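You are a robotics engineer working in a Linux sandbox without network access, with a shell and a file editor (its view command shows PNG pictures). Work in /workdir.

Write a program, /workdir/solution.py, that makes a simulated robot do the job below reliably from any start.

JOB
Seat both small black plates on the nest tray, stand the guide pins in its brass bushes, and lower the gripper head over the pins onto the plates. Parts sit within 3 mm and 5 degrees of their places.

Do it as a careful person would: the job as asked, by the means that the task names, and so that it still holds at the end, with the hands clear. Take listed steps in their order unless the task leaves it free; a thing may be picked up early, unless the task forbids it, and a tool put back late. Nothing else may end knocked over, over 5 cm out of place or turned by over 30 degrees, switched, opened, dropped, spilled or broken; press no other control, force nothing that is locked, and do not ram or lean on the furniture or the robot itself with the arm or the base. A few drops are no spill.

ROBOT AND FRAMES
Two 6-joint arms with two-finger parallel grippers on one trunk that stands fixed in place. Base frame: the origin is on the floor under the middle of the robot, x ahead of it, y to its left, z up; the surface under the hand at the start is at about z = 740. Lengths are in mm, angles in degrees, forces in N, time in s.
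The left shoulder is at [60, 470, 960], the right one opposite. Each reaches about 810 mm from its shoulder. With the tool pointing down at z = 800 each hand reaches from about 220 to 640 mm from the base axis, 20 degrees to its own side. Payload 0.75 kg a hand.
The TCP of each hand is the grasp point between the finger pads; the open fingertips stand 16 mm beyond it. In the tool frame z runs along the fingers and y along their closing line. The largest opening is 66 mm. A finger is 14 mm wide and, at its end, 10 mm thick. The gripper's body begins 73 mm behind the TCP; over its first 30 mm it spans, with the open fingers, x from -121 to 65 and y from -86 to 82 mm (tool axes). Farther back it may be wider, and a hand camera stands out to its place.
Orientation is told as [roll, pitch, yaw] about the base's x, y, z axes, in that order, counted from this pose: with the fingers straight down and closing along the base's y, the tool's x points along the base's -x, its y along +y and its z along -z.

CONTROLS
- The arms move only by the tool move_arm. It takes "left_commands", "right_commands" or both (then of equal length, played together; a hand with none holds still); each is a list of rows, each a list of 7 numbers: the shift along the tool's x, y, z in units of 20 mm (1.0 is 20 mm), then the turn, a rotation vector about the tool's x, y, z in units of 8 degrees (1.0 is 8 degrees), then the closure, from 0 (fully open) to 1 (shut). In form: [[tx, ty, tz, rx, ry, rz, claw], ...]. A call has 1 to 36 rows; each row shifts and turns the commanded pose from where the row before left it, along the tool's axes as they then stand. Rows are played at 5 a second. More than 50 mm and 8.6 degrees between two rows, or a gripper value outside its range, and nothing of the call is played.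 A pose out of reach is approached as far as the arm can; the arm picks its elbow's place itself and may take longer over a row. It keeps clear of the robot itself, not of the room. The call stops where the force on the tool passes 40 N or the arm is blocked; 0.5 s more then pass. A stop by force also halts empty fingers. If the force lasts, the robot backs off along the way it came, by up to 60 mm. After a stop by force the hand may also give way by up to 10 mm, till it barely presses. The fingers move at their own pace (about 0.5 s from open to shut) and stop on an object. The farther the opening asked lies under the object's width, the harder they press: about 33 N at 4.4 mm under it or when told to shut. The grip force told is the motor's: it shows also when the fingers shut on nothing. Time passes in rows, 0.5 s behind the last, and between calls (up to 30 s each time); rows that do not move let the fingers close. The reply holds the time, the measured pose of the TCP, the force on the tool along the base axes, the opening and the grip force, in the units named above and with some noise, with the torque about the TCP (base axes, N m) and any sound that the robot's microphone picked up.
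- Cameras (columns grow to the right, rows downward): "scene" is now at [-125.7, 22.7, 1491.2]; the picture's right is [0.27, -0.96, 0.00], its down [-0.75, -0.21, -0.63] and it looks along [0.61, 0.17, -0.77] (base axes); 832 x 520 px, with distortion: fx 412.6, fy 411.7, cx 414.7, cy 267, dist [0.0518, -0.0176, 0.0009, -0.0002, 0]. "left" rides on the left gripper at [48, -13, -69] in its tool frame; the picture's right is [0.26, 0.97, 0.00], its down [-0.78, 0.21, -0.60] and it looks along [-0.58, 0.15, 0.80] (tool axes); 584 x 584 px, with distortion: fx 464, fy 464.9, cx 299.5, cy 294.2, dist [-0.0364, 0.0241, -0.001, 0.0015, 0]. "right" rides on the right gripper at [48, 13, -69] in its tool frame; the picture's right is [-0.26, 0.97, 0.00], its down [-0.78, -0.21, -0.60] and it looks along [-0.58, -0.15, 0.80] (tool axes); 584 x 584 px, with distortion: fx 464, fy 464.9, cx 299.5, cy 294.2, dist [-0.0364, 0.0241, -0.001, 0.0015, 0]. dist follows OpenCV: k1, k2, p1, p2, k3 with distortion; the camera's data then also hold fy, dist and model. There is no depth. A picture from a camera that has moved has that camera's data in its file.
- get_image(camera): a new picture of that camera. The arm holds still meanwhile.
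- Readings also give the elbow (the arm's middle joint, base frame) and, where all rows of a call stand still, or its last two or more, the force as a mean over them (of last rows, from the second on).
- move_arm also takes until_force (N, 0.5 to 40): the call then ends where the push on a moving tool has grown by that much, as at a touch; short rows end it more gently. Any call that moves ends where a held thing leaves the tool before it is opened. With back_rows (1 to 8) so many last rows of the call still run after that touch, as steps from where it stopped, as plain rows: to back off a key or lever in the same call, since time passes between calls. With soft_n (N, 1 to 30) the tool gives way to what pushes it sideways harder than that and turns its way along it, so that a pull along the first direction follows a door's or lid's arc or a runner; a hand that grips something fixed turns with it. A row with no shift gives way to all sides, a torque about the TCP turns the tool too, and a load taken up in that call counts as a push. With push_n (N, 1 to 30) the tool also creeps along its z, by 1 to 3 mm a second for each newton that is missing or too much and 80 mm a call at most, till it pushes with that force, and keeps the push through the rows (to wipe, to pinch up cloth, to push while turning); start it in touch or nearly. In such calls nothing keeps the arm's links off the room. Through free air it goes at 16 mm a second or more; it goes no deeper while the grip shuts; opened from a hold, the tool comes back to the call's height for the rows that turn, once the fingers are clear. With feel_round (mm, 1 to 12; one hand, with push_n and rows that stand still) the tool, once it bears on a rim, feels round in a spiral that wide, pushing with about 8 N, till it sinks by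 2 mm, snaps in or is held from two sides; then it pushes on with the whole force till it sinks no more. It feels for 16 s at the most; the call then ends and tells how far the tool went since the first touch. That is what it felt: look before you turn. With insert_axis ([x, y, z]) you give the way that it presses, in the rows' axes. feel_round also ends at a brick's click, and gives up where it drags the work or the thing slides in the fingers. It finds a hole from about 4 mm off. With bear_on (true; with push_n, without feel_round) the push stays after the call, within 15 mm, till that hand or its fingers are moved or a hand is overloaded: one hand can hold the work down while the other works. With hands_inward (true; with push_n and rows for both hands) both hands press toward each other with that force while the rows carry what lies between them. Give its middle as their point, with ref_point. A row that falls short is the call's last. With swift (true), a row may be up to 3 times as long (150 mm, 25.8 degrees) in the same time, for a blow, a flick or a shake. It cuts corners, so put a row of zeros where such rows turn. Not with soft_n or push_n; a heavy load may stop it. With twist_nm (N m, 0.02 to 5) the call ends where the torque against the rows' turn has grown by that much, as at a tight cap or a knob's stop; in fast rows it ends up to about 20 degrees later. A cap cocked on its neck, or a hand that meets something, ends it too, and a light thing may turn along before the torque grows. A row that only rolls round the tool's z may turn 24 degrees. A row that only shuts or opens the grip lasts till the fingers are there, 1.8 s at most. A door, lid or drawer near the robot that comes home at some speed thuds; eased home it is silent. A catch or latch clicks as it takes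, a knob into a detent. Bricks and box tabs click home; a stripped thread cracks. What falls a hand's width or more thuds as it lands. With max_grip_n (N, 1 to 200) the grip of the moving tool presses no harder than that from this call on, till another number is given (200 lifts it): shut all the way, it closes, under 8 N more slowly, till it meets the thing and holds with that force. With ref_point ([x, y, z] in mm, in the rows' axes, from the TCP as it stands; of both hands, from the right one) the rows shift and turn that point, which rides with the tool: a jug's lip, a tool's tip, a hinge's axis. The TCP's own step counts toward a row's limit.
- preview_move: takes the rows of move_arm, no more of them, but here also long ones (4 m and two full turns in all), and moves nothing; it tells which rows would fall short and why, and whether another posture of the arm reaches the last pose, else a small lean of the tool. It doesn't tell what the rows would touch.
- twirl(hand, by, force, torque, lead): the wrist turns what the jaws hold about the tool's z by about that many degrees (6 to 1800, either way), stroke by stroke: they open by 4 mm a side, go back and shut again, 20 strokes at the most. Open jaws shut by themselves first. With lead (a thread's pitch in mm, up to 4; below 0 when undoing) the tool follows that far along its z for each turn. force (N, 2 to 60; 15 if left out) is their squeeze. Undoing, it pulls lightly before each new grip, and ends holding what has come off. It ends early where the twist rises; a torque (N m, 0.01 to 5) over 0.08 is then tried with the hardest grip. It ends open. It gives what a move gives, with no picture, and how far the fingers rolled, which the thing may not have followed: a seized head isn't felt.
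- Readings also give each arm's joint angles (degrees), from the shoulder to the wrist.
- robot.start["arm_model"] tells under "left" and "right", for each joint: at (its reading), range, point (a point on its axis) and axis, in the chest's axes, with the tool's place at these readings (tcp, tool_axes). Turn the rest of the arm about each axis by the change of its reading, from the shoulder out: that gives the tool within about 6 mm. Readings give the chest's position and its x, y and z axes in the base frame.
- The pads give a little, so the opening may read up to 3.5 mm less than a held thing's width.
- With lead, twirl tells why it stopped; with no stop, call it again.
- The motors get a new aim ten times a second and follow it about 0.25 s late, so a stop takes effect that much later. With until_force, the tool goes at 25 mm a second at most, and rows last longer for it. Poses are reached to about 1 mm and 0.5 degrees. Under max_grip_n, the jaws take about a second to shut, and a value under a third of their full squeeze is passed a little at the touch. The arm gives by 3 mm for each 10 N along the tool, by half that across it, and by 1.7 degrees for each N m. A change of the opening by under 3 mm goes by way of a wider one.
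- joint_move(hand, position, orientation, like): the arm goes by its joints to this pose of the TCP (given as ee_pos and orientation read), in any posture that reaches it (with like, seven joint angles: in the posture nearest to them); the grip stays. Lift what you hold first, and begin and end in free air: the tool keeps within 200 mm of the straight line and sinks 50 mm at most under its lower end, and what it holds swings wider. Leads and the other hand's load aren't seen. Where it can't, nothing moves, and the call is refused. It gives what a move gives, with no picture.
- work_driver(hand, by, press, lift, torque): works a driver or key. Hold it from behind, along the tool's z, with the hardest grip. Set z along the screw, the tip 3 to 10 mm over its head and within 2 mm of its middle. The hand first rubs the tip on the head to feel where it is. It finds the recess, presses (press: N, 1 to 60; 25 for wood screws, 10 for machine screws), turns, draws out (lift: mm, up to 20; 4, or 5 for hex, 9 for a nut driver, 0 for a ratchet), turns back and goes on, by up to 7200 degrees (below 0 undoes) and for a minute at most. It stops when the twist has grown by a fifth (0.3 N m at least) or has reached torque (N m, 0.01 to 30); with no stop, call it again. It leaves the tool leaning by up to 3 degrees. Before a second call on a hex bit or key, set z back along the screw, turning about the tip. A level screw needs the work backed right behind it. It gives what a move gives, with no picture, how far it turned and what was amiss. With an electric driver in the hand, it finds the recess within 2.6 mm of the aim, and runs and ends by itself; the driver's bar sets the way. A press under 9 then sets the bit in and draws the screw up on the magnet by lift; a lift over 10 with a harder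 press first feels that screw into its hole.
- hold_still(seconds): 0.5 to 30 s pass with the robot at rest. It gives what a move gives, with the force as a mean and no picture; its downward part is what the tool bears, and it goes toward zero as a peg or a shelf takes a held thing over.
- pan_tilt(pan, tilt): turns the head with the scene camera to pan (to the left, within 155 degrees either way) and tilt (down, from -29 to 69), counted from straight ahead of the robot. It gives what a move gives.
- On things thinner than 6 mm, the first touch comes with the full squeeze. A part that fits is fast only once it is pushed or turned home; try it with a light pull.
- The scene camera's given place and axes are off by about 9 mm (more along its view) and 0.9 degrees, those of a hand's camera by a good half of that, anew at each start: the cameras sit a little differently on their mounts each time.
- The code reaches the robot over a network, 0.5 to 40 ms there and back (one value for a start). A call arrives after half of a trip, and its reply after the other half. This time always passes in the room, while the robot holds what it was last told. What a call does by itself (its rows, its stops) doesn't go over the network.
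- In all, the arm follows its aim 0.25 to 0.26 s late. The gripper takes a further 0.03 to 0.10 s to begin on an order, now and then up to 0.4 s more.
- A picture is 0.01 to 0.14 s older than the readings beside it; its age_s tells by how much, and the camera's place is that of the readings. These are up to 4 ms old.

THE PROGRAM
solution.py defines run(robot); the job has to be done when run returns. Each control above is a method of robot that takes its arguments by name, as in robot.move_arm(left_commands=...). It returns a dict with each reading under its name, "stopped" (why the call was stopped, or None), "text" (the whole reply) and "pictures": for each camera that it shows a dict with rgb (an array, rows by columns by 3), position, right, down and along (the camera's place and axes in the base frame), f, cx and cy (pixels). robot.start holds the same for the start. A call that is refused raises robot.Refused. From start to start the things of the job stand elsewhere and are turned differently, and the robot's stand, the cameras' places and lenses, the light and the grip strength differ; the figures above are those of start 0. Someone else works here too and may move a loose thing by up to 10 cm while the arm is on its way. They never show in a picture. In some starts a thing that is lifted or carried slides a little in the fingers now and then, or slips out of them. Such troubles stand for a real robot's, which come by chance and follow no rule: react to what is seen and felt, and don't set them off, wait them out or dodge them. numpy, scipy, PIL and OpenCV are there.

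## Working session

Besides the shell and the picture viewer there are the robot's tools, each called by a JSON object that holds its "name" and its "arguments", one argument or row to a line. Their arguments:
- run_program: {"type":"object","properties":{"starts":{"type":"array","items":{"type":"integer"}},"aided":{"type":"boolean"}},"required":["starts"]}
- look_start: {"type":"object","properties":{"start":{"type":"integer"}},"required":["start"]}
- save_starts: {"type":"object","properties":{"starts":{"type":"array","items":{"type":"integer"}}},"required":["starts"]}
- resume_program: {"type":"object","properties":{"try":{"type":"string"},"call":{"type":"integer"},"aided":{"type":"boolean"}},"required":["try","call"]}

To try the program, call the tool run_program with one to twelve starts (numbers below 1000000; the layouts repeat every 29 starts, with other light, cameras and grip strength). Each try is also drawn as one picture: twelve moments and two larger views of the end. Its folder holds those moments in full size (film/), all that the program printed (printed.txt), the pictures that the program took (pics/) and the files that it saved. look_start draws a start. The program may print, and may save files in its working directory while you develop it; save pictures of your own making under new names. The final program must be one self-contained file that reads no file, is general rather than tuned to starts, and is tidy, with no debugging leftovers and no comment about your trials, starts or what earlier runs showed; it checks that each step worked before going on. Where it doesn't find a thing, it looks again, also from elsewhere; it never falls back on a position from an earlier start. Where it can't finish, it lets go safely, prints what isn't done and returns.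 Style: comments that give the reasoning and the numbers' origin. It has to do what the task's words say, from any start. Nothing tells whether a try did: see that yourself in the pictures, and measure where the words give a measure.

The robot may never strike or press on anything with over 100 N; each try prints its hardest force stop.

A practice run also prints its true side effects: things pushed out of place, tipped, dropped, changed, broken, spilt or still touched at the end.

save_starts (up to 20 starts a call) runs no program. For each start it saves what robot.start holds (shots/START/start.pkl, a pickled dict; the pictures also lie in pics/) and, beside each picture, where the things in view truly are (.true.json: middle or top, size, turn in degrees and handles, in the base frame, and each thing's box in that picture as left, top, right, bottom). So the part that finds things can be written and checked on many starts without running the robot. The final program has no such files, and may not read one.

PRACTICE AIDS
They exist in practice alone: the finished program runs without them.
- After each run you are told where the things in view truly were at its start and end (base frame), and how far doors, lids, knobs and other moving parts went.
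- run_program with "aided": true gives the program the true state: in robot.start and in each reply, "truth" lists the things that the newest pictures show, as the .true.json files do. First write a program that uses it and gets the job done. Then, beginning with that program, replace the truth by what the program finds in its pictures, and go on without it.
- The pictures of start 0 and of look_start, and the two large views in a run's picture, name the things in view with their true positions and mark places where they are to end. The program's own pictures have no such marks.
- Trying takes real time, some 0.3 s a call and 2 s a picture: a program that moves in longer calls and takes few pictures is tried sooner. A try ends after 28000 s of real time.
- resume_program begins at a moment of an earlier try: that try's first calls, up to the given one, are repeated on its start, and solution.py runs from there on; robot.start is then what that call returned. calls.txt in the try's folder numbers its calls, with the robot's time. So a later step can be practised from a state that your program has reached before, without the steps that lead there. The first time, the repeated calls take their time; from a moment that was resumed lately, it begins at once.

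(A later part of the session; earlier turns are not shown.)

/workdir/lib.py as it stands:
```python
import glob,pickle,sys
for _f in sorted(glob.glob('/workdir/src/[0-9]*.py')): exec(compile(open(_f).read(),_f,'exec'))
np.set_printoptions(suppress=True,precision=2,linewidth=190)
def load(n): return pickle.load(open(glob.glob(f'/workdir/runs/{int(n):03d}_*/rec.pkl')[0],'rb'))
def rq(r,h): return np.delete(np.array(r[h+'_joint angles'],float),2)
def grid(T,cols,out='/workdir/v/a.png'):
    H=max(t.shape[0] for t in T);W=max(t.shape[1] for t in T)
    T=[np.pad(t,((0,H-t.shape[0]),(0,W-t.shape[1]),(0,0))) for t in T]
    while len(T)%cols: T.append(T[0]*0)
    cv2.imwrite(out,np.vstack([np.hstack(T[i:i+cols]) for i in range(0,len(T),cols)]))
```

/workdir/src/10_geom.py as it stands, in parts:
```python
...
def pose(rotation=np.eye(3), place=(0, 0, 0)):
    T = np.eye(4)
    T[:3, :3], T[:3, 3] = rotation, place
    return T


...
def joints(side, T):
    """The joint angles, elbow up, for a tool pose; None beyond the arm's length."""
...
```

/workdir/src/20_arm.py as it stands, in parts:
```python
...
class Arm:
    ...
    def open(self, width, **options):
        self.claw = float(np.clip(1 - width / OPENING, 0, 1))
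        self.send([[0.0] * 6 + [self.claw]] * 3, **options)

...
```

```bash
cd /workdir; cat vis0.py; cat pv.py; cat t9.py; cat t10.py
```

```text
import numpy as np, cv2, pickle
from kin import *
def T_of(R,p): T=np.eye(4); T[:3,:3]=R; T[:3,3]=p; return T
def expT(x): return T_of(cv2.Rodrigues(np.radians(np.asarray(x[3:6],float)))[0],x[:3])
def logT(T): return np.r_[T[:3,3],np.degrees(Rot.from_matrix(T[:3,:3]).as_rotvec())]
def inv(T): return T_of(T[:3,:3].T,-T[:3,:3].T@T[:3,3])
def ap(T,P): return np.asarray(P,float)@T[:3,:3].T+T[:3,3]
class Pic:
    def __init__(s,d):
        s.d=d; s.K=np.array([[d['f'],0,d['cx']],[0,d['fy'],d['cy']],[0,0,1]])
        h,w=d['rgb'].shape[:2]
        m=cv2.initUndistortRectifyMap(s.K,np.array(d['dist'],float),None,s.K,(w,h),cv2.CV_32FC1)
        s.rgb=cv2.remap(d['rgb'],*m,cv2.INTER_CUBIC,borderMode=cv2.BORDER_REPLICATE)
        s.f=cv2.GaussianBlur(s.rgb.astype('f4'),(0,0),0.7)
        R=np.array([d['right'],d['down'],d['along']]).T; u,_,v=np.linalg.svd(R)
        s.T0=T_of(u@v,d['position']); s.T=s.T0.copy(); s.h,s.w=h,w
        g=cv2.GaussianBlur(s.rgb,(0,0),1.5).max(2)
        s.ok=np.ones((h,w),bool); s.ok[:4]=s.ok[-4:]=False; s.ok[:,:4]=s.ok[:,-4:]=False
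        if d.get('cam','scene')!='scene':
            m=cv2.morphologyEx((g<62).astype('u1'),cv2.MORPH_OPEN,np.ones((7,7),'u1')); n,lab=cv2.connectedComponents(m)
            ids=set(lab[-1])|set(lab[250:,0])|set(lab[250:,-1]); ids.discard(0)
            s.ok&=cv2.dilate(np.isin(lab,list(ids)).astype('u1'),np.ones((9,9),'u1'))==0
    def proj(s,P,T=None):
        C=ap(inv(s.T if T is None else T),P); return C[...,:2]/np.maximum(C[...,2:],1)*[s.K[0,0],s.K[1,1]]+s.K[:2,2]
    def ray(s,uv): uv=np.asarray(uv,float); return np.concatenate([(uv-s.K[:2,2])/[s.K[0,0],s.K[1,1]],np.ones(uv.shape[:-1]+(1,))],-1)@s.T[:3,:3].T
    def at_z(s,uv,z): r=s.ray(uv); return s.T[:3,3]+r*((z-s.T[2,3])/r[...,2:])
def rrect(cx,cy,z,a,b,r,n=(20,8,3)):
    P=[];D=[]
    for sx in(1,-1):
        t=np.linspace(-1,1,n[0]+2)[1:-1]*(a-r); P+=[[x,sx*b] for x in t]; D+=[[-sx,0]]*n[0]
        t=np.linspace(-1,1,n[1]+2)[1:-1]*(b-r); P+=[[sx*a,y] for y in t]; D+=[[0,sx]]*n[1]
        for sy in(1,-1):
            for w in (np.arange(n[2])+.5)/max(n[2],1)*np.pi/2:
                c,s=sx*np.cos(w),sy*np.sin(w); P.append([sx*(a-r)+r*c,sy*(b-r)+r*s]); D.append([-s,c])
    P=np.array(P)+[cx,cy]; return np.c_[P,np.full(len(P),z)],np.c_[D,np.zeros(len(P))]
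def circ(cx,cy,z,r,n=24):
    w=np.arange(n)*2*np.pi/n; return np.c_[cx+r*np.cos(w),cy+r*np.sin(w),np.full(n,z)],np.c_[-np.sin(w),np.cos(w),np.zeros(n)]
def seek(pic,uv,n,kind,rng):
    t=np.arange(-rng-2,rng+2.01,0.5); S=(uv[:,None]+n[:,None]*t[:,None]).astype('f4')
    tn=np.c_[-n[:,1],n[:,0]].astype('f4')[:,None]
    pr=sum(cv2.remap(pic.f,S+k*tn,None,cv2.INTER_LINEAR) for k in(-1,0,1))/3
    g=np.linalg.norm(pr[:,5:-3]-pr[:,3:-5],axis=2); l=pr.mean(2); rid=np.minimum(l[:,8:],l[:,:-8])*.5+.25*(l[:,8:]+l[:,:-8])-l[:,4:-4]
    e=np.where(kind[:,None]==1,rid,g); t=t[4:-4]
    pk=(e[:,1:-1]>=e[:,:-2])&(e[:,1:-1]>e[:,2:])&(e[:,1:-1]>4)
    sc=np.where(pk,np.sqrt(np.abs(e[:,1:-1]))*np.exp(-0.5*(t[1:-1]/rng*1.3)**2),0); j=sc.argmax(1)+1; i=np.arange(len(j))
    a,b,c=e[i,j-1],e[i,j],e[i,j+1]; off=t[j]+0.25*(a-c)/np.minimum(a-2*b+c,-1e-6)
    q=np.round(uv).astype(int); ins=(q>=0).all(1)&(q[:,0]<pic.w)&(q[:,1]<pic.h); ins[ins]&=pic.ok[q[ins,1],q[ins,0]]
    return off,(sc.max(1)>0)&ins,ins
def fit(views,x,sig,rngs,it=2):
    "views(x)->list of (pic,Tcam,P,D,kind)"
    x0=np.array(x,float); x=x0.copy(); sig=np.array(sig,float)
    for rng in rngs:
        obs=[]
        for pic,T,P,D,kind in views(x):
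            uv=pic.proj(P,T); d=pic.proj(P+0.1*D,T)-uv; d/=np.linalg.norm(d,axis=1)[:,None]+1e-9; n=np.c_[d[:,1],-d[:,0]]
            off,ok,ins=seek(pic,uv,n,np.abs(kind),rng); ok&=kind>=0; obs.append((uv+n*off[:,None],n,ok))
        res=lambda x:np.concatenate([((pic.proj(P,T)-o[0])*o[1]).sum(1)[o[2]] for (pic,T,P,D,k),o in zip(views(x),obs)])
        r=res(x); J=np.array([(res(x+1e-3*e)-r)/1e-3 for e in np.eye(len(x))]).T; dx=0*x
        for k in range(6):
            w=1/(1+((r+J@dx)/(rng*(0.6 if k<2 else 0.2)))**2)**2
            dx=np.linalg.solve(J.T@(J*w[:,None])+np.diag(1/sig**2),-J.T@(w*r)-(x-x0)/sig**2)
        x+=dx
    return x,res(x),obs
def draw(pic,uv,ok=None,s=1.5):
    im=cv2.resize(pic.rgb[...,::-1],None,fx=s,fy=s,interpolation=cv2.INTER_CUBIC)
    for i,p in enumerate(uv):
        if np.abs(p).max()<5000: cv2.circle(im,tuple(np.round(((p+.5)*s-.5)*16).astype(int)),14,(0,0,255) if ok is None or ok[i] else (255,255,0),-1,cv2.LINE_AA,4)
    return im
def grid(T,cols,out='v/a.png'):
    H=max(t.shape[0] for t in T);W=max(t.shape[1] for t in T)
    T=[np.pad(t,((0,H-t.shape[0]),(0,W-t.shape[1]),(0,0))) for t in T]
    while len(T)%cols: T.append(T[0]*0)
    cv2.imwrite(out,np.vstack([np.hstack(T[i:i+cols]) for i in range(0,len(T),cols)]))
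def maps(pic,kind):
    key='m%d'%kind
    if not hasattr(pic,key):
        M=[]
        if kind==0:
            gx,gy=cv2.Sobel(pic.f,-1,1,0)/8,cv2.Sobel(pic.f,-1,0,1)/8
            a,b,c=(gx*gx).sum(2),(gx*gy).sum(2),(gy*gy).sum(2)
        else:
            l=cv2.GaussianBlur(pic.f.mean(2),(0,0),0.7); a,b,c=cv2.Sobel(l,-1,2,0)/4,cv2.Sobel(l,-1,1,1)/4,cv2.Sobel(l,-1,0,2)/4
        for w in np.arange(12)*np.pi/12:
            C,S=np.cos(w),np.sin(w); al=a*C*C+2*b*C*S+c*S*S; ac=a*S*S-2*b*C*S+c*C*C
            e=np.sqrt(np.maximum(al,0))-2*np.sqrt(np.maximum(ac,0)) if kind==0 else al-2*np.abs(ac)
            e=np.clip(e/(6 if kind==0 else 4),0,1).astype('f4')*pic.ok
            M.append(cv2.GaussianBlur(cv2.dilate(e,np.ones((3,3))),(0,0),1.2)[::2,::2])
        setattr(pic,key,np.pad(np.array(M),((0,0),(150,150),(150,150))))
    return getattr(pic,key)
def slide(pic,T,P,D,kind,rad):
    uv=pic.proj(P,T); d=pic.proj(P+0.1*D,T)-uv; o=np.round(np.arctan2(-d[:,0],d[:,1])/np.pi*12).astype(int)%12
    q=np.round(uv/2).astype(int)+150; r=rad//2; S=np.zeros((2*r+1,2*r+1),'f4'); M=[maps(pic,0),maps(pic,1)]
    for (u,v),oo,k in zip(q,o,kind):
        if k>=0 and r<=u<M[0].shape[2]-r and r<=v<M[0].shape[1]-r: S+=M[k][oo,v-r:v+r+1,u-r:u+r+1]
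    j,i=np.unravel_index(S.argmax(),S.shape); return S.max()/len(P),2*np.array([i-r,j-r])
def search_cam(pic,P,D,kind,rad=70):
    T=pic.T; c=P.mean(0); cc=ap(inv(T),c); u=cc/np.linalg.norm(cc)
    for rr,rolls,zs in((rad,(-6,-3,0,3,6),(-.05,0,.05)),(16,(-2,-1,0,1,2),(-.025,0,.025)),(6,(-1,0,1),(-.012,0,.012))):
        best=None
        for a in rolls:
            for z in zs:
                T1=T@expT(np.r_[z*cc,a*u]); s,sh=slide(pic,T1,P,D,kind,rr)
                if best is None or s>best[0]: best=(s,T1,sh)
        s,T1,sh=best; cc=ap(inv(T1),c); u=cc/np.linalg.norm(cc); v=cc/cc[2]+np.r_[sh/pic.K[0,0],0]; v/=np.linalg.norm(v)
        T=T1@expT(np.r_[0,0,0,np.degrees(np.cross(v,u))]); cc=ap(inv(T),c); u=cc/np.linalg.norm(cc)
    return s,T
def tray_model(cam):
    L=[(rrect(0,s*32,31.3,37.5,14.5,3.5),1) for s in(1,-1)]+[(circ(0,s*32,31.3,2.9,10),0) for s in(1,-1)]+[(circ(0,s*84,34,r),0) for s in(1,-1) for r in(10.1,6.8)]+[(rrect(0,0,13.5,57.25,99.6,0,(20,30,0)),0)]+[(rrect(0,s*32,31.3,42.5,19.4,4),0) for s in(1,-1)]
    return np.vstack([l[0][0] for l in L]),np.vstack([l[0][1] for l in L]),np.concatenate([np.full(len(l[0][0]),l[1]) for l in L])
def grav(h,q):
    p,R,fr=fk(h,q,True); e,w=fr[2][0],fr[3][0]
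    ms=[(1,0.8,(SH[h]+e)/2),(2,0.7,(e+w)/2),(5,0.8,w+R@[-10,0,100])]
    return np.array([sum(m*9.81e-3*np.cross(c-o,[0,0,-1])@a for k,m,c in ms if k>=j) for j,(o,a) in enumerate(fr)])
np.set_printoptions(suppress=True,precision=2,linewidth=170)
import sys,cv2,numpy as np,glob
# pv.py run cols scale idx...   (idx = n-th picture taken; may be i:x0:y0:x1:y1 ; a-b range)
fs=sorted(f for f in glob.glob(f'runs/{sys.argv[1]}*/pics/*.png') if '/000_' not in f)
cols,s=int(sys.argv[2]),float(sys.argv[3]);T=[];A=[]
for a in sys.argv[4:]:
    if '-' in a[1:]: u,v=a.split('-'); A+=[str(i) for i in range(int(u),min(int(v)+1,len(fs)))]
    else: A.append(a)
for a in A:
    a=list(map(int,a.split(':'))); im=cv2.imread(fs[a[0]])
    if len(a)>1: im=im[a[2]:a[4],a[1]:a[3]]
    im=cv2.resize(im,None,fx=s,fy=s,interpolation=cv2.INTER_AREA if s<1 else cv2.INTER_CUBIC)
    cv2.putText(im,str(a[0]%len(fs))+fs[a[0]].split('_')[-1][0],(3,14),0,0.5,(0,255,255),1); T.append(im)
H=max(t.shape[0] for t in T);W=max(t.shape[1] for t in T)
T=[np.pad(t,((0,H-t.shape[0]),(0,W-t.shape[1]),(0,0))) for t in T]
while len(T)%cols: T.append(T[0]*0)
cv2.imwrite('v/a.png',np.vstack([np.hstack(T[i:i+cols]) for i in range(0,len(T),cols)]))
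from lib import *
np.set_printoptions(precision=1,sign=' ')
L=load(sys.argv[1]); last=L[0][2]; c=0
for n,k,r in L[1:]:
    if n=='move_arm':
        h='left' if 'left_commands' in k else 'right'; q0=rq(last,h); T=forward(h,q0-SAG)
        for row in k[h+'_commands']: T=T@nudge(np.array(row[:6])*[20,20,20,8,8,8])
        qc=joints(h,T); c+=1
        if int(sys.argv[2])<=c<int(sys.argv[3]) and len(k[h+'_commands'])<5 and qc is not None and np.abs(qc+SAG-q0).max()>.01: print(c,h[0],rq(r,h).astype(int),'cmd',qc+SAG-q0,'got',rq(r,h)-q0,[l[:60] for l in r if 'reach' in l])
    if 'left_ee_pos' in r: last=r
from lib import *
import vis0
def jac(h,q):
    T=forward(h,q); J=[]
    for e in np.eye(6):
        T2=forward(h,q+e*0.01); J.append(np.r_[(T2[:3,3]-T[:3,3])/1000,np.radians(numbers(T2@inverse(T))[3:])]/np.radians(0.01))
    return np.array(J).T
def tau(r,h): return -jac(h,rq(r,h)).T@np.r_[r[h+'_force'],r[h+'_ft_torque']]
if __name__=='__main__':
    X=[];F=[]
    L6=pickle.load(open('runs/006_start0/log.pkl','rb'))[0]; h='left'
    e=np.array([joints(h,pose(*r['cmd'][h][::-1]))-rq(r,h) for r in L6[3:]]); t=np.array([tau(r,h) for r in L6[3:]])
    for j in range(6):
        de,dt=e[3:,j]-e[:-3,j],t[3:,j]-t[:-3,j]; k=de@dt/(de@de); print(j,'Nm/deg',k.round(2),'res',(dt-k*de).std().round(3),'rng',np.percentile(t[:,j],[3,97]))
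    for run in sys.argv[1:]:
        L=load(run); last=L[0][2]
        for n,k,r in L[1:]:
            if n=='move_arm':
                h='left' if 'left_commands' in k else 'right'; q0=rq(last,h); T=forward(h,q0-SAG)
                for row in k[h+'_commands']: T=T@nudge(np.array(row[:6])*[20,20,20,8,8,8])
                qc=joints(h,T); q=rq(r,h)
                if qc is not None and np.abs(q-q0).max()<2.5: X.append((qc+SAG-q,tau(r,h)-tau(last,h)))
                F.append((q-q0,tau(r,h),vis0.grav(h,q)))
            if 'left_ee_pos' in r: last=r
    X=np.array(X);F=np.array(F)
    for j in range(6):
        de,dt=X[:,0,j],X[:,1,j]; k=de@dt/(de@de); m=np.abs(F[:,0,j])>.35; s=np.sign(F[m,0,j]); g=F[m,2,j]
        A=np.c_[s,s*np.abs(g),0*s+1,g]; c=np.linalg.lstsq(A,F[m,1,j],rcond=None)[0]
        print(j,'Nm/deg',k.round(2),'res',(dt-k*de).std().round(3),'fric',c,(F[m,1,j]-A@c).std().round(3),'mean',(F[m,1,j]*s).mean().round(2),(F[m,1,j]*s).std().round(2))
```

View /workdir/start0/pics/000_scene.png

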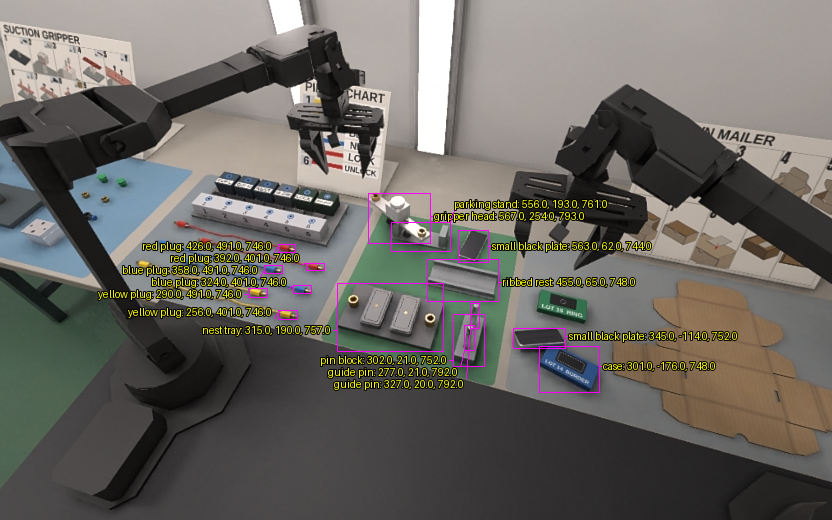

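```bash
cd /workdir; ls runs; ls runs/008*/pics | head -80 | tr '\n' ' '; python pv.py 008 5 0.6 0-24
```

```text
003_start11
004_start0
005_start0
006_start0
007_start9
008_start9
000_left.json 000_left.png 000_right.json 000_right.png 000_scene.json 000_scene.png 005_scene.json 005_scene.png 010_left.json 010_left.png 013_left.json 013_left.png 016_left.json 016_left.png 020_left.json 020_left.png 025_left.json 025_left.png 030_left.json 030_left.png 035_left.json 035_left.png 039_left.json 039_left.png 044_left.json 044_left.png 051_left.json 051_left.png 058_left.json 058_left.png 065_left.json 065_left.png 072_left.json 072_left.png 079_left.json 079_left.png 085_left.json 085_left.png 090_left.json 090_left.png 098_right.json 098_right.png 101_right.json 101_right.png 105_right.json 105_right.png 108_right.json 108_right.png 113_right.json 113_right.png 117_right.json 117_right.png 122_right.json 122_right.png 126_right.json 126_right.png 
```

View /workdir/v/a.png

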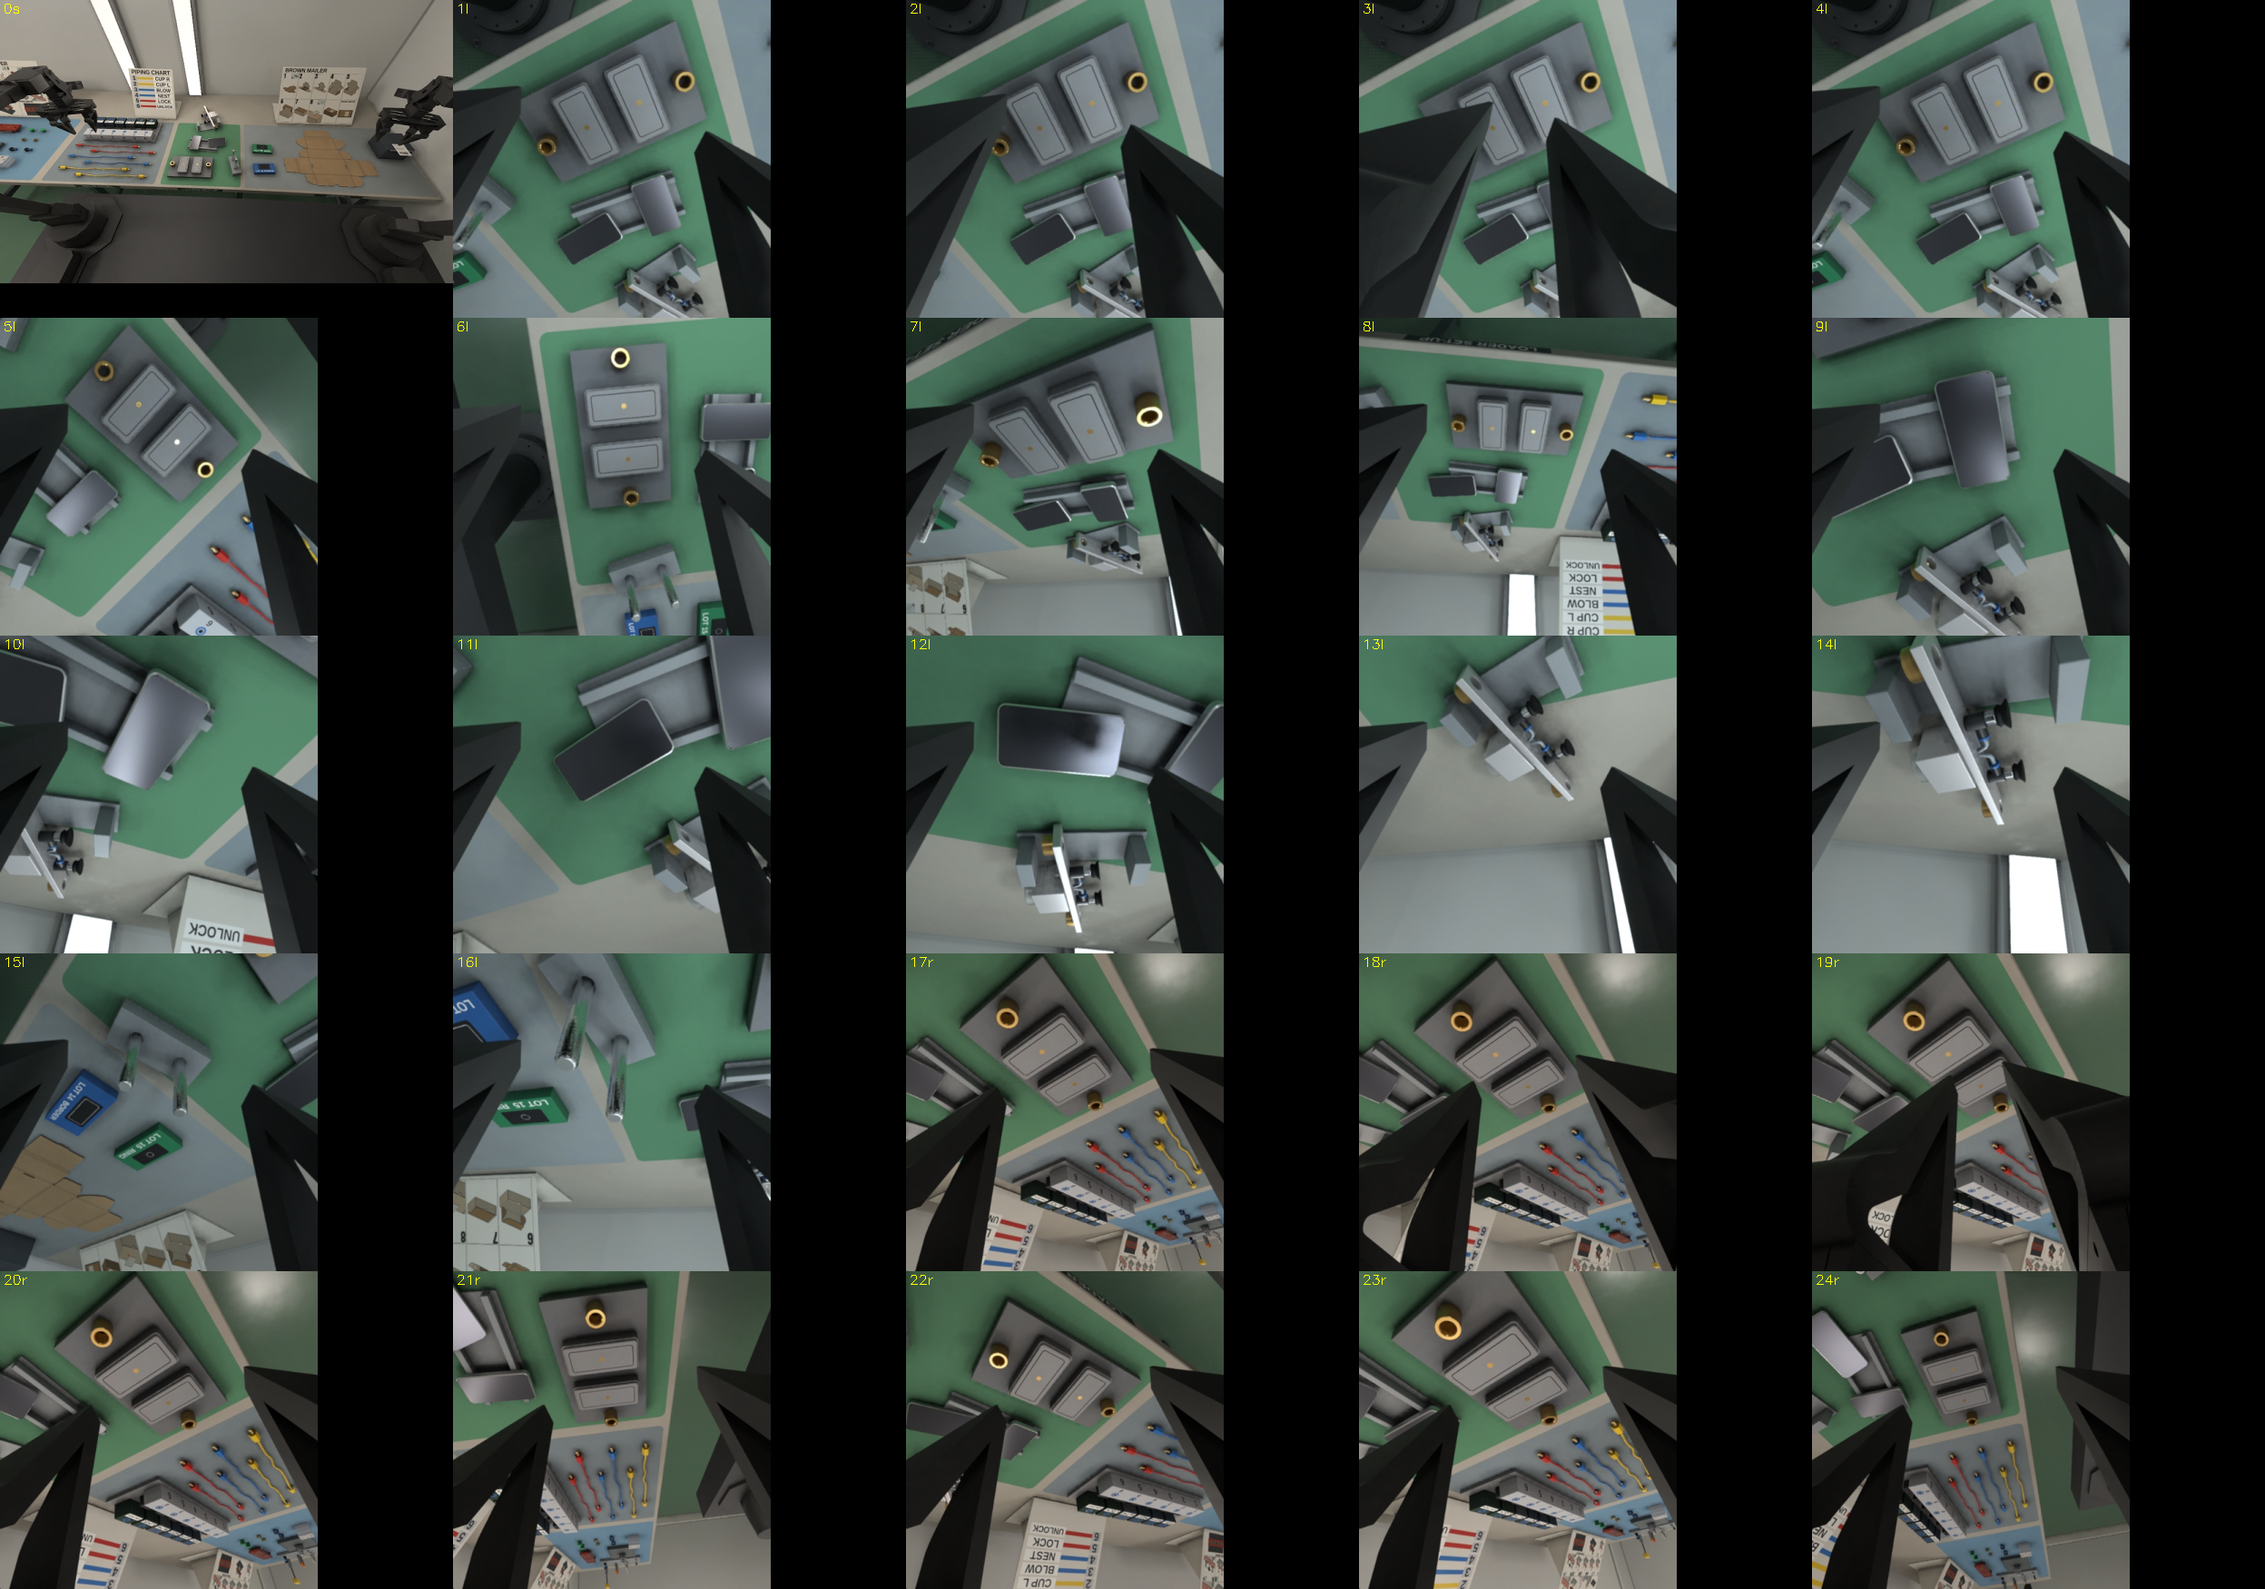

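```bash
cd /workdir; cat > t11.py <<'E'
from lib import *
np.set_printoptions(precision=2,sign=' ')
L6=pickle.load(open('runs/006_start0/log.pkl','rb'))[0]; h='left'
print(len(L6))
for i,r in enumerate(L6[:75]):
    qc=joints(h,pose(*r['cmd'][h][::-1])); print(i,np.round(r['cmd'][h][0],1),rq(r,h),np.round(qc-rq(r,h),2),r[h+'_force'])
E
python t11.py | cut -c1-170; cat runs/006*/calls.txt | head -12 | cut -c1-200
```

```text
80
1 2.2 s move_arm
2 4.1 s move_arm
3 5.0 s move_arm
4 5.0 s get_image
5 6.5 s hold_still
6 8.0 s hold_still
7 9.5 s hold_still
8 11.0 s hold_still
9 11.0 s get_image
10 12.0 s move_arm
11 12.9 s move_arm
12 13.8 s move_armTraceback (most recent call last):
  File "/workdir/t11.py", line 6, in <module>
    qc=joints(h,pose(*r['cmd'][h][::-1])); print(i,np.round(r['cmd'][h][0],1),rq(r,h),np.round(qc-rq(r,h),2),r[h+'_force'])
                      ~^^^^^^^
KeyError: 'cmd'
```

```bash
cd /workdir; sed -i 's/enumerate(L6\[:75\])/enumerate(L6[3:80])/' t11.py; python t11.py | cut -c1-170
```

```text
80
0 [ 290.  190.  870.] [ 50.7  11.  113.1  -0.6  55.4  51. ] [-0.1   0.21  0.88  0.6  -0.59 -0.4 ] [0.4, -0.1, 2.0]
1 [ 290.  190.  870.] [ 50.7  11.  113.1  -0.6  55.4  51. ] [-0.1   0.21  0.88  0.6  -0.59 -0.4 ] [-0.2, -1.0, 2.2]
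2 [ 290.  190.  870.] [ 50.7  11.  113.2  -0.6  55.4  51. ] [-0.1   0.21  0.78  0.6  -0.59 -0.4 ] [0.1, -0.9, 1.5]
3 [ 290.  190.  870.] [ 50.7  11.1 113.2  -0.6  55.4  51. ] [-0.1   0.11  0.78  0.6  -0.59 -0.4 ] [-0.6, 0.5, 1.8]
4 [ 290.  190.  870.] [ 50.7  11.1 113.2  -0.6  55.3  51. ] [-0.1   0.11  0.78  0.6  -0.49 -0.4 ] [-0.4, -0.4, 1.2]
5 [ 290.  190.  868.] [ 50.7  11.3 113.2  -0.6  55.   51. ] [-0.1   0.14  0.92  0.6  -0.56 -0.4 ] [0.3, -1.5, 2.6]
6 [ 290.  190.  866.] [ 50.7  11.4 113.4  -0.6  54.6  51. ] [-0.1   0.26  0.86  0.6  -0.52 -0.4 ] [0.6, -0.1, 1.5]
7 [ 290.  190.  864.] [ 50.7  11.7 113.6  -0.6  54.2  51. ] [-0.1   0.19  0.79  0.6  -0.48 -0.4 ] [0.4, -0.8, 2.5]
8 [ 290.  190.  862.] [ 50.7  12.1 113.8  -0.6  53.6  51. ] [-0.1   0.01  0.72  0.6  -0.24 -0.4 ] [0.7, 0.0, 2.6]
9 [ 290.  190.  860.] [ 50.7  12.2 113.8  -0.6  53.4  51. ] [-0.1   0.15  0.85  0.6  -0.4  -0.4 ] [-0.1, -0.2, 2.5]
10 [ 290.  190.  858.] [ 50.7  12.5 114.2  -0.6  52.8  51. ] [-0.1   0.08  0.58  0.6  -0.16 -0.4 ] [0.6, 0.4, 1.6]
11 [ 290.  190.  860.] [ 50.7  12.5 114.2  -0.6  53.7  51. ] [-0.1  -0.15  0.45  0.6  -0.7  -0.4 ] [-1.2, 1.0, -0.7]
12 [ 290.  190.  862.] [ 50.7  12.5 114.1  -0.6  54.1  51. ] [-0.1  -0.39  0.42  0.6  -0.74 -0.4 ] [-0.9, 0.6, -1.1]
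13 [ 290.  190.  864.] [ 50.7  12.5 114.1  -0.6  54.3  51. ] [-0.1  -0.61  0.29  0.6  -0.58 -0.4 ] [-1.0, 0.8, -3.5]
14 [ 290.  190.  866.] [ 50.7  12.4 114.   -0.6  54.8  51. ] [-0.1  -0.74  0.26  0.6  -0.72 -0.4 ] [-0.4, -0.6, -3.0]
15 [ 290.  190.  868.] [ 50.7  12.3 113.6  -0.6  55.2  51. ] [-0.1  -0.86  0.52  0.6  -0.76 -0.4 ] [0.0, 0.5, -3.2]
16 [ 290.  190.  870.] [ 50.7  12.  113.6  -0.6  55.4  51. ] [-0.1  -0.79  0.38  0.6  -0.59 -0.4 ] [0.6, -0.4, -3.2]
17 [ 290.  190.  872.] [ 50.7  11.8 113.4  -0.6  56.   51. ] [-0.1  -0.81  0.44  0.6  -0.83 -0.4 ] [0.4, -0.3, -2.7]
18 [ 290.  190.  874.] [ 50.8  11.7 113.3  -0.6  56.2  51. ] [-0.2  -0.93  0.4   0.6  -0.67 -0.4 ] [0.6, -1.0, -3.9]
19 [ 290.  190.  876.] [ 50.8  11.5 113.1  -0.6  56.6  51. ] [-0.2  -0.94  0.45  0.6  -0.71 -0.4 ] [0.5, 0.3, -2.0]
20 [ 290.  190.  878.] [ 50.8  11.3 113.   -0.6  57.   51. ] [-0.2  -0.95  0.4   0.6  -0.74 -0.4 ] [0.3, 0.2, -2.6]
21 [ 290.  190.  880.] [ 50.8  11.1 112.8  -0.6  57.4  51. ] [-0.2  -0.97  0.45  0.6  -0.78 -0.4 ] [0.2, 0.1, -2.8]
22 [ 290.  190.  882.] [ 50.8  10.8 112.5  -0.6  57.9  51. ] [-0.2  -0.88  0.59  0.6  -0.92 -0.4 ] [-0.4, -1.1, -2.3]
23 [ 290.  190.  880.] [ 50.8  10.8 112.5  -0.6  57.9  51. ] [-0.2  -0.67  0.75  0.6  -1.28 -0.4 ] [0.8, -1.5, -1.1]
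24 [ 290.  190.  878.] [ 50.8  10.8 112.5  -0.6  57.4  51. ] [-0.2  -0.45  0.9   0.6  -1.14 -0.4 ] [1.6, -2.2, -0.3]
25 [ 290.  190.  876.] [ 50.8  10.8 112.5  -0.6  57.   51. ] [-0.2  -0.24  1.05  0.6  -1.11 -0.4 ] [1.6, -1.3, -0.2]
26 [ 290.  190.  874.] [ 50.8  10.8 112.5  -0.6  56.7  51.1] [-0.2  -0.03  1.2   0.6  -1.17 -0.5 ] [1.2, -1.2, 0.8]
27 [ 290.  190.  872.] [ 50.8  10.8 112.6  -0.6  56.3  51.1] [-0.2   0.19  1.24  0.6  -1.13 -0.5 ] [0.7, -0.9, 1.2]
28 [ 290.  190.  870.] [ 50.8  10.8 112.8  -0.6  55.9  51.1] [-0.2   0.41  1.18  0.6  -1.09 -0.5 ] [1.4, 0.2, 2.2]
29 [ 288.  190.  870.] [ 51.   10.8 113.2  -0.6  55.7  51.4] [-0.16  0.21  1.07  0.6  -0.99 -0.56] [0.2, -0.4, 0.8]
30 [ 286.  190.  870.] [ 51.3  10.8 113.3  -0.6  55.5  51.6] [-0.21  0.02  1.27  0.6  -0.88 -0.51] [0.6, -0.9, 1.2]
31 [ 284.  190.  870.] [ 51.5  10.8 113.6  -0.6  55.5  51.8] [-0.16 -0.18  1.25  0.6  -0.97 -0.46] [1.5, -1.6, 1.6]
32 [ 282.  190.  870.] [ 51.6  10.8 113.9  -0.6  55.4  52. ] [-0.01 -0.37  1.24  0.6  -0.97 -0.41] [2.3, -2.2, 0.6]
33 [ 280.  190.  870.] [ 51.9  10.8 114.1  -0.6  55.4  52.2] [-0.06 -0.57  1.32  0.6  -1.06 -0.36] [2.1, -2.5, -0.1]
34 [ 278.  190.  870.] [ 52.2  10.8 114.5  -0.6  55.3  52.5] [-0.1  -0.76  1.21  0.6  -1.04 -0.4 ] [2.5, -3.6, -0.4]
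35 [ 280.  190.  870.] [ 52.2  10.8 114.5  -0.6  55.3  52.5] [-0.36 -0.57  0.92  0.6  -0.96 -0.66] [0.9, -1.1, -0.9]
36 [ 282.  190.  870.] [ 52.1  10.8 114.5  -0.6  55.3  52.3] [-0.51 -0.37  0.64  0.6  -0.87 -0.71] [-0.1, -1.0, -0.6]
37 [ 284.  190.  870.] [ 51.8  10.8 114.4  -0.6  55.4  52.1] [-0.46 -0.18  0.45  0.6  -0.87 -0.76] [-2.0, 0.4, -1.7]
38 [ 286.  190.  870.] [ 51.5  10.8 114.2  -0.6  55.4  51.9] [-0.41  0.02  0.37  0.6  -0.78 -0.81] [-1.4, 1.2, -0.1]
39 [ 288.  190.  870.] [ 51.3  10.8 113.8  -0.6  55.5  51.7] [-0.46  0.21  0.47  0.6  -0.79 -0.86] [-1.6, 2.5, 0.8]
40 [ 290.  190.  870.] [ 51.1  10.9 113.5  -0.6  55.5  51.4] [-0.5   0.31  0.48  0.6  -0.69 -0.8 ] [-3.2, 4.0, -0.4]
41 [ 292.  190.  870.] [ 50.8  11.  113.3  -0.6  55.6  51.1] [-0.44  0.41  0.39  0.6  -0.7  -0.74] [-3.2, 1.8, -0.7]
42 [ 294.  190.  870.] [ 50.6  11.3 112.9  -0.6  55.8  50.8] [-0.49  0.31  0.49  0.6  -0.8  -0.69] [-2.2, 3.1, 0.1]
43 [ 296.  190.  870.] [ 50.3  11.4 112.7  -0.6  55.8  50.5] [-0.43  0.42  0.39  0.6  -0.7  -0.63] [-3.0, 3.7, 0.0]
44 [ 298.  190.  870.] [ 50.1  11.7 112.2  -0.6  55.9  50.4] [-0.46  0.32  0.59  0.6  -0.7  -0.76] [-3.1, 2.1, -0.8]
45 [ 300.  190.  870.] [ 49.9  11.8 112.2  -0.6  56.   50.2] [-0.5   0.42  0.28  0.6  -0.7  -0.8 ] [-2.3, 3.8, -0.2]
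46 [ 302.  190.  870.] [ 49.6  12.  111.8  -0.6  56.1  49.9] [-0.44  0.43  0.38  0.6  -0.7  -0.74] [-3.0, 3.6, -1.0]
47 [ 300.  190.  870.] [ 49.6  12.  111.7  -0.6  56.1  49.9] [-0.2   0.22  0.78  0.6  -0.8  -0.5 ] [-1.5, 2.1, 0.1]
48 [ 298.  190.  870.] [ 49.9  12.1 111.7  -0.6  56.1  50.2] [-0.26 -0.08  1.09  0.6  -0.9  -0.56] [0.6, 0.0, -0.9]
49 [ 296.  190.  870.] [ 50.1  12.  111.7  -0.6  56.2  50.3] [-0.23 -0.18  1.39  0.6  -1.1  -0.43] [0.7, -2.5, 0.3]
50 [ 294.  190.  870.] [ 50.4  12.  111.8  -0.6  56.2  50.6] [-0.29 -0.39  1.59  0.6  -1.2  -0.49] [2.9, -2.5, -0.3]
51 [ 292.  190.  870.] [ 50.6  12.  112.2  -0.6  56.2  50.8] [-0.24 -0.59  1.49  0.6  -1.3  -0.44] [3.6, -2.7, -1.5]
52 [ 290.  190.  870.] [ 50.8  12.  112.6  -0.6  56.   51.1] [-0.2  -0.79  1.38  0.6  -1.19 -0.5 ] [2.6, -2.4, -0.6]
53 [ 290.  188.  870.] [ 50.9  12.  112.6  -0.6  56.   51.3] [-0.1  -0.54  1.02  0.6  -1.08 -0.5 ] [1.5, -0.6, -1.0]
54 [ 290.  186.  870.] [ 51.1  12.  112.5  -0.6  56.   51.5] [-0.1  -0.3   0.76  0.6  -0.96 -0.5 ] [-0.4, 1.7, -0.1]
55 [ 290.  184.  870.] [ 51.4  12.  112.2  -0.6  56.2  51.8] [-0.21 -0.06  0.7   0.6  -1.04 -0.61] [-1.0, 1.2, -1.0]
56 [ 290.  182.  870.] [ 51.6  12.  111.8  -0.6  56.4  51.9] [-0.21  0.19  0.73  0.6  -1.12 -0.51] [-1.4, 3.1, -1.1]
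57 [ 290.  180.  870.] [ 51.9  12.  111.5  -0.6  56.5  52.1] [-0.32  0.43  0.66  0.6  -1.1  -0.52] [-1.8, 2.6, 0.5]
58 [ 290.  178.  870.] [ 52.   12.4 111.1  -0.6  56.5  52.3] [-0.23  0.28  0.69  0.6  -0.97 -0.53] [-1.7, 3.5, 0.8]
59 [ 290.  180.  870.] [ 52.   12.4 111.1  -0.6  56.5  52.3] [-0.42  0.03  1.06  0.6  -1.1  -0.72] [-1.0, 0.0, 1.0]
60 [ 290.  182.  870.] [ 51.5  12.4 111.1  -0.6  56.6  51.8] [-0.11 -0.21  1.43  0.6  -1.32 -0.41] [0.0, -0.3, -0.7]
61 [ 290.  184.  870.] [ 51.3  12.4 111.1  -0.6  56.7  51.6] [-0.11 -0.46  1.8   0.6  -1.54 -0.41] [1.3, -2.5, -0.6]
62 [ 290.  186.  870.] [ 51.2  12.4 111.4  -0.6  56.7  51.5] [-0.2  -0.7   1.86  0.6  -1.66 -0.5 ] [2.2, -3.5, 0.7]
63 [ 290.  188.  870.] [ 51.   12.3 112.   -0.6  56.4  51.3] [-0.2  -0.84  1.62  0.6  -1.48 -0.5 ] [2.2, -3.8, -0.9]
64 [ 290.  190.  870.] [ 50.8  12.1 112.2  -0.6  56.4  51.1] [-0.2  -0.89  1.78  0.6  -1.59 -0.5 ] [3.0, -2.2, -1.1]
65 [ 290.  192.  870.] [ 50.6  11.9 112.6  -0.6  56.2  50.9] [-0.2  -0.93  1.74  0.6  -1.51 -0.5 ] [2.6, -3.4, -0.4]
66 [ 290.  194.  870.] [ 50.4  11.6 113.   -0.6  56.1  50.7] [-0.21 -0.87  1.69  0.6  -1.52 -0.51] [3.2, -4.2, -1.4]
67 [ 290.  196.  870.] [ 50.1  11.3 113.4  -0.6  55.9  50.4] [-0.11 -0.81  1.65  0.6  -1.44 -0.41] [2.7, -3.7, -1.6]
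68 [ 290.  198.  870.] [ 49.8  11.1 113.6  -0.6  55.9  50.1] [-0.02 -0.85  1.8   0.6  -1.55 -0.32] [2.3, -3.7, -0.9]
69 [ 290.  200.  870.] [ 49.7  11.  113.8  -0.6  55.9  50.1] [-0.13 -0.99  1.95  0.6  -1.66 -0.53] [2.3, -3.8, -0.6]
70 [ 290.  202.  870.] [ 49.4  10.7 114.4  -0.6  55.6  49.8] [-0.04 -0.93  1.69  0.6  -1.47 -0.44] [2.8, -3.7, -1.3]
71 [ 290.  200.  870.] [ 49.4  10.7 114.4  -0.6  55.6  49.8] [ 0.17 -0.69  1.35  0.6  -1.36 -0.23] [0.7, -2.3, -1.8]
72 [ 290.  198.  870.] [ 49.5  10.6 114.4  -0.6  55.6  49.8] [ 0.28 -0.35  1.    0.6  -1.25 -0.02] [0.4, 0.1, -1.5]
73 [ 290.  196.  870.] [ 49.7  10.6 114.1  -0.6  55.7  50. ] [ 0.29 -0.11  0.95  0.6  -1.24 -0.01] [-1.2, 1.1, -1.6]
74 [ 290.  194.  870.] [ 50.   10.6 113.8  -0.6  55.8  50.3] [ 0.19  0.13  0.89  0.6  -1.22 -0.11] [-2.4, 2.0, -1.1]
75 [ 290.  192.  870.] [ 50.1  10.7 113.5  -0.6  55.8  50.4] [ 0.3   0.27  0.84  0.6  -1.11 -0.  ] [-1.8, 2.6, -0.9]
76 [ 290.  190.  870.] [ 50.4  10.9 113.1  -0.6  55.9  50.7] [ 0.2   0.31  0.88  0.6  -1.09 -0.1 ] [-2.4, 2.9, 0.0]
```

```bash
cd /workdir; python pv.py 008 2 2.2 14:80:0:450:370 13:180:0:550:370; cp v/a.png v/b.png; python pv.py 005 2 1.5 15-16
```

```text
(no output)
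```

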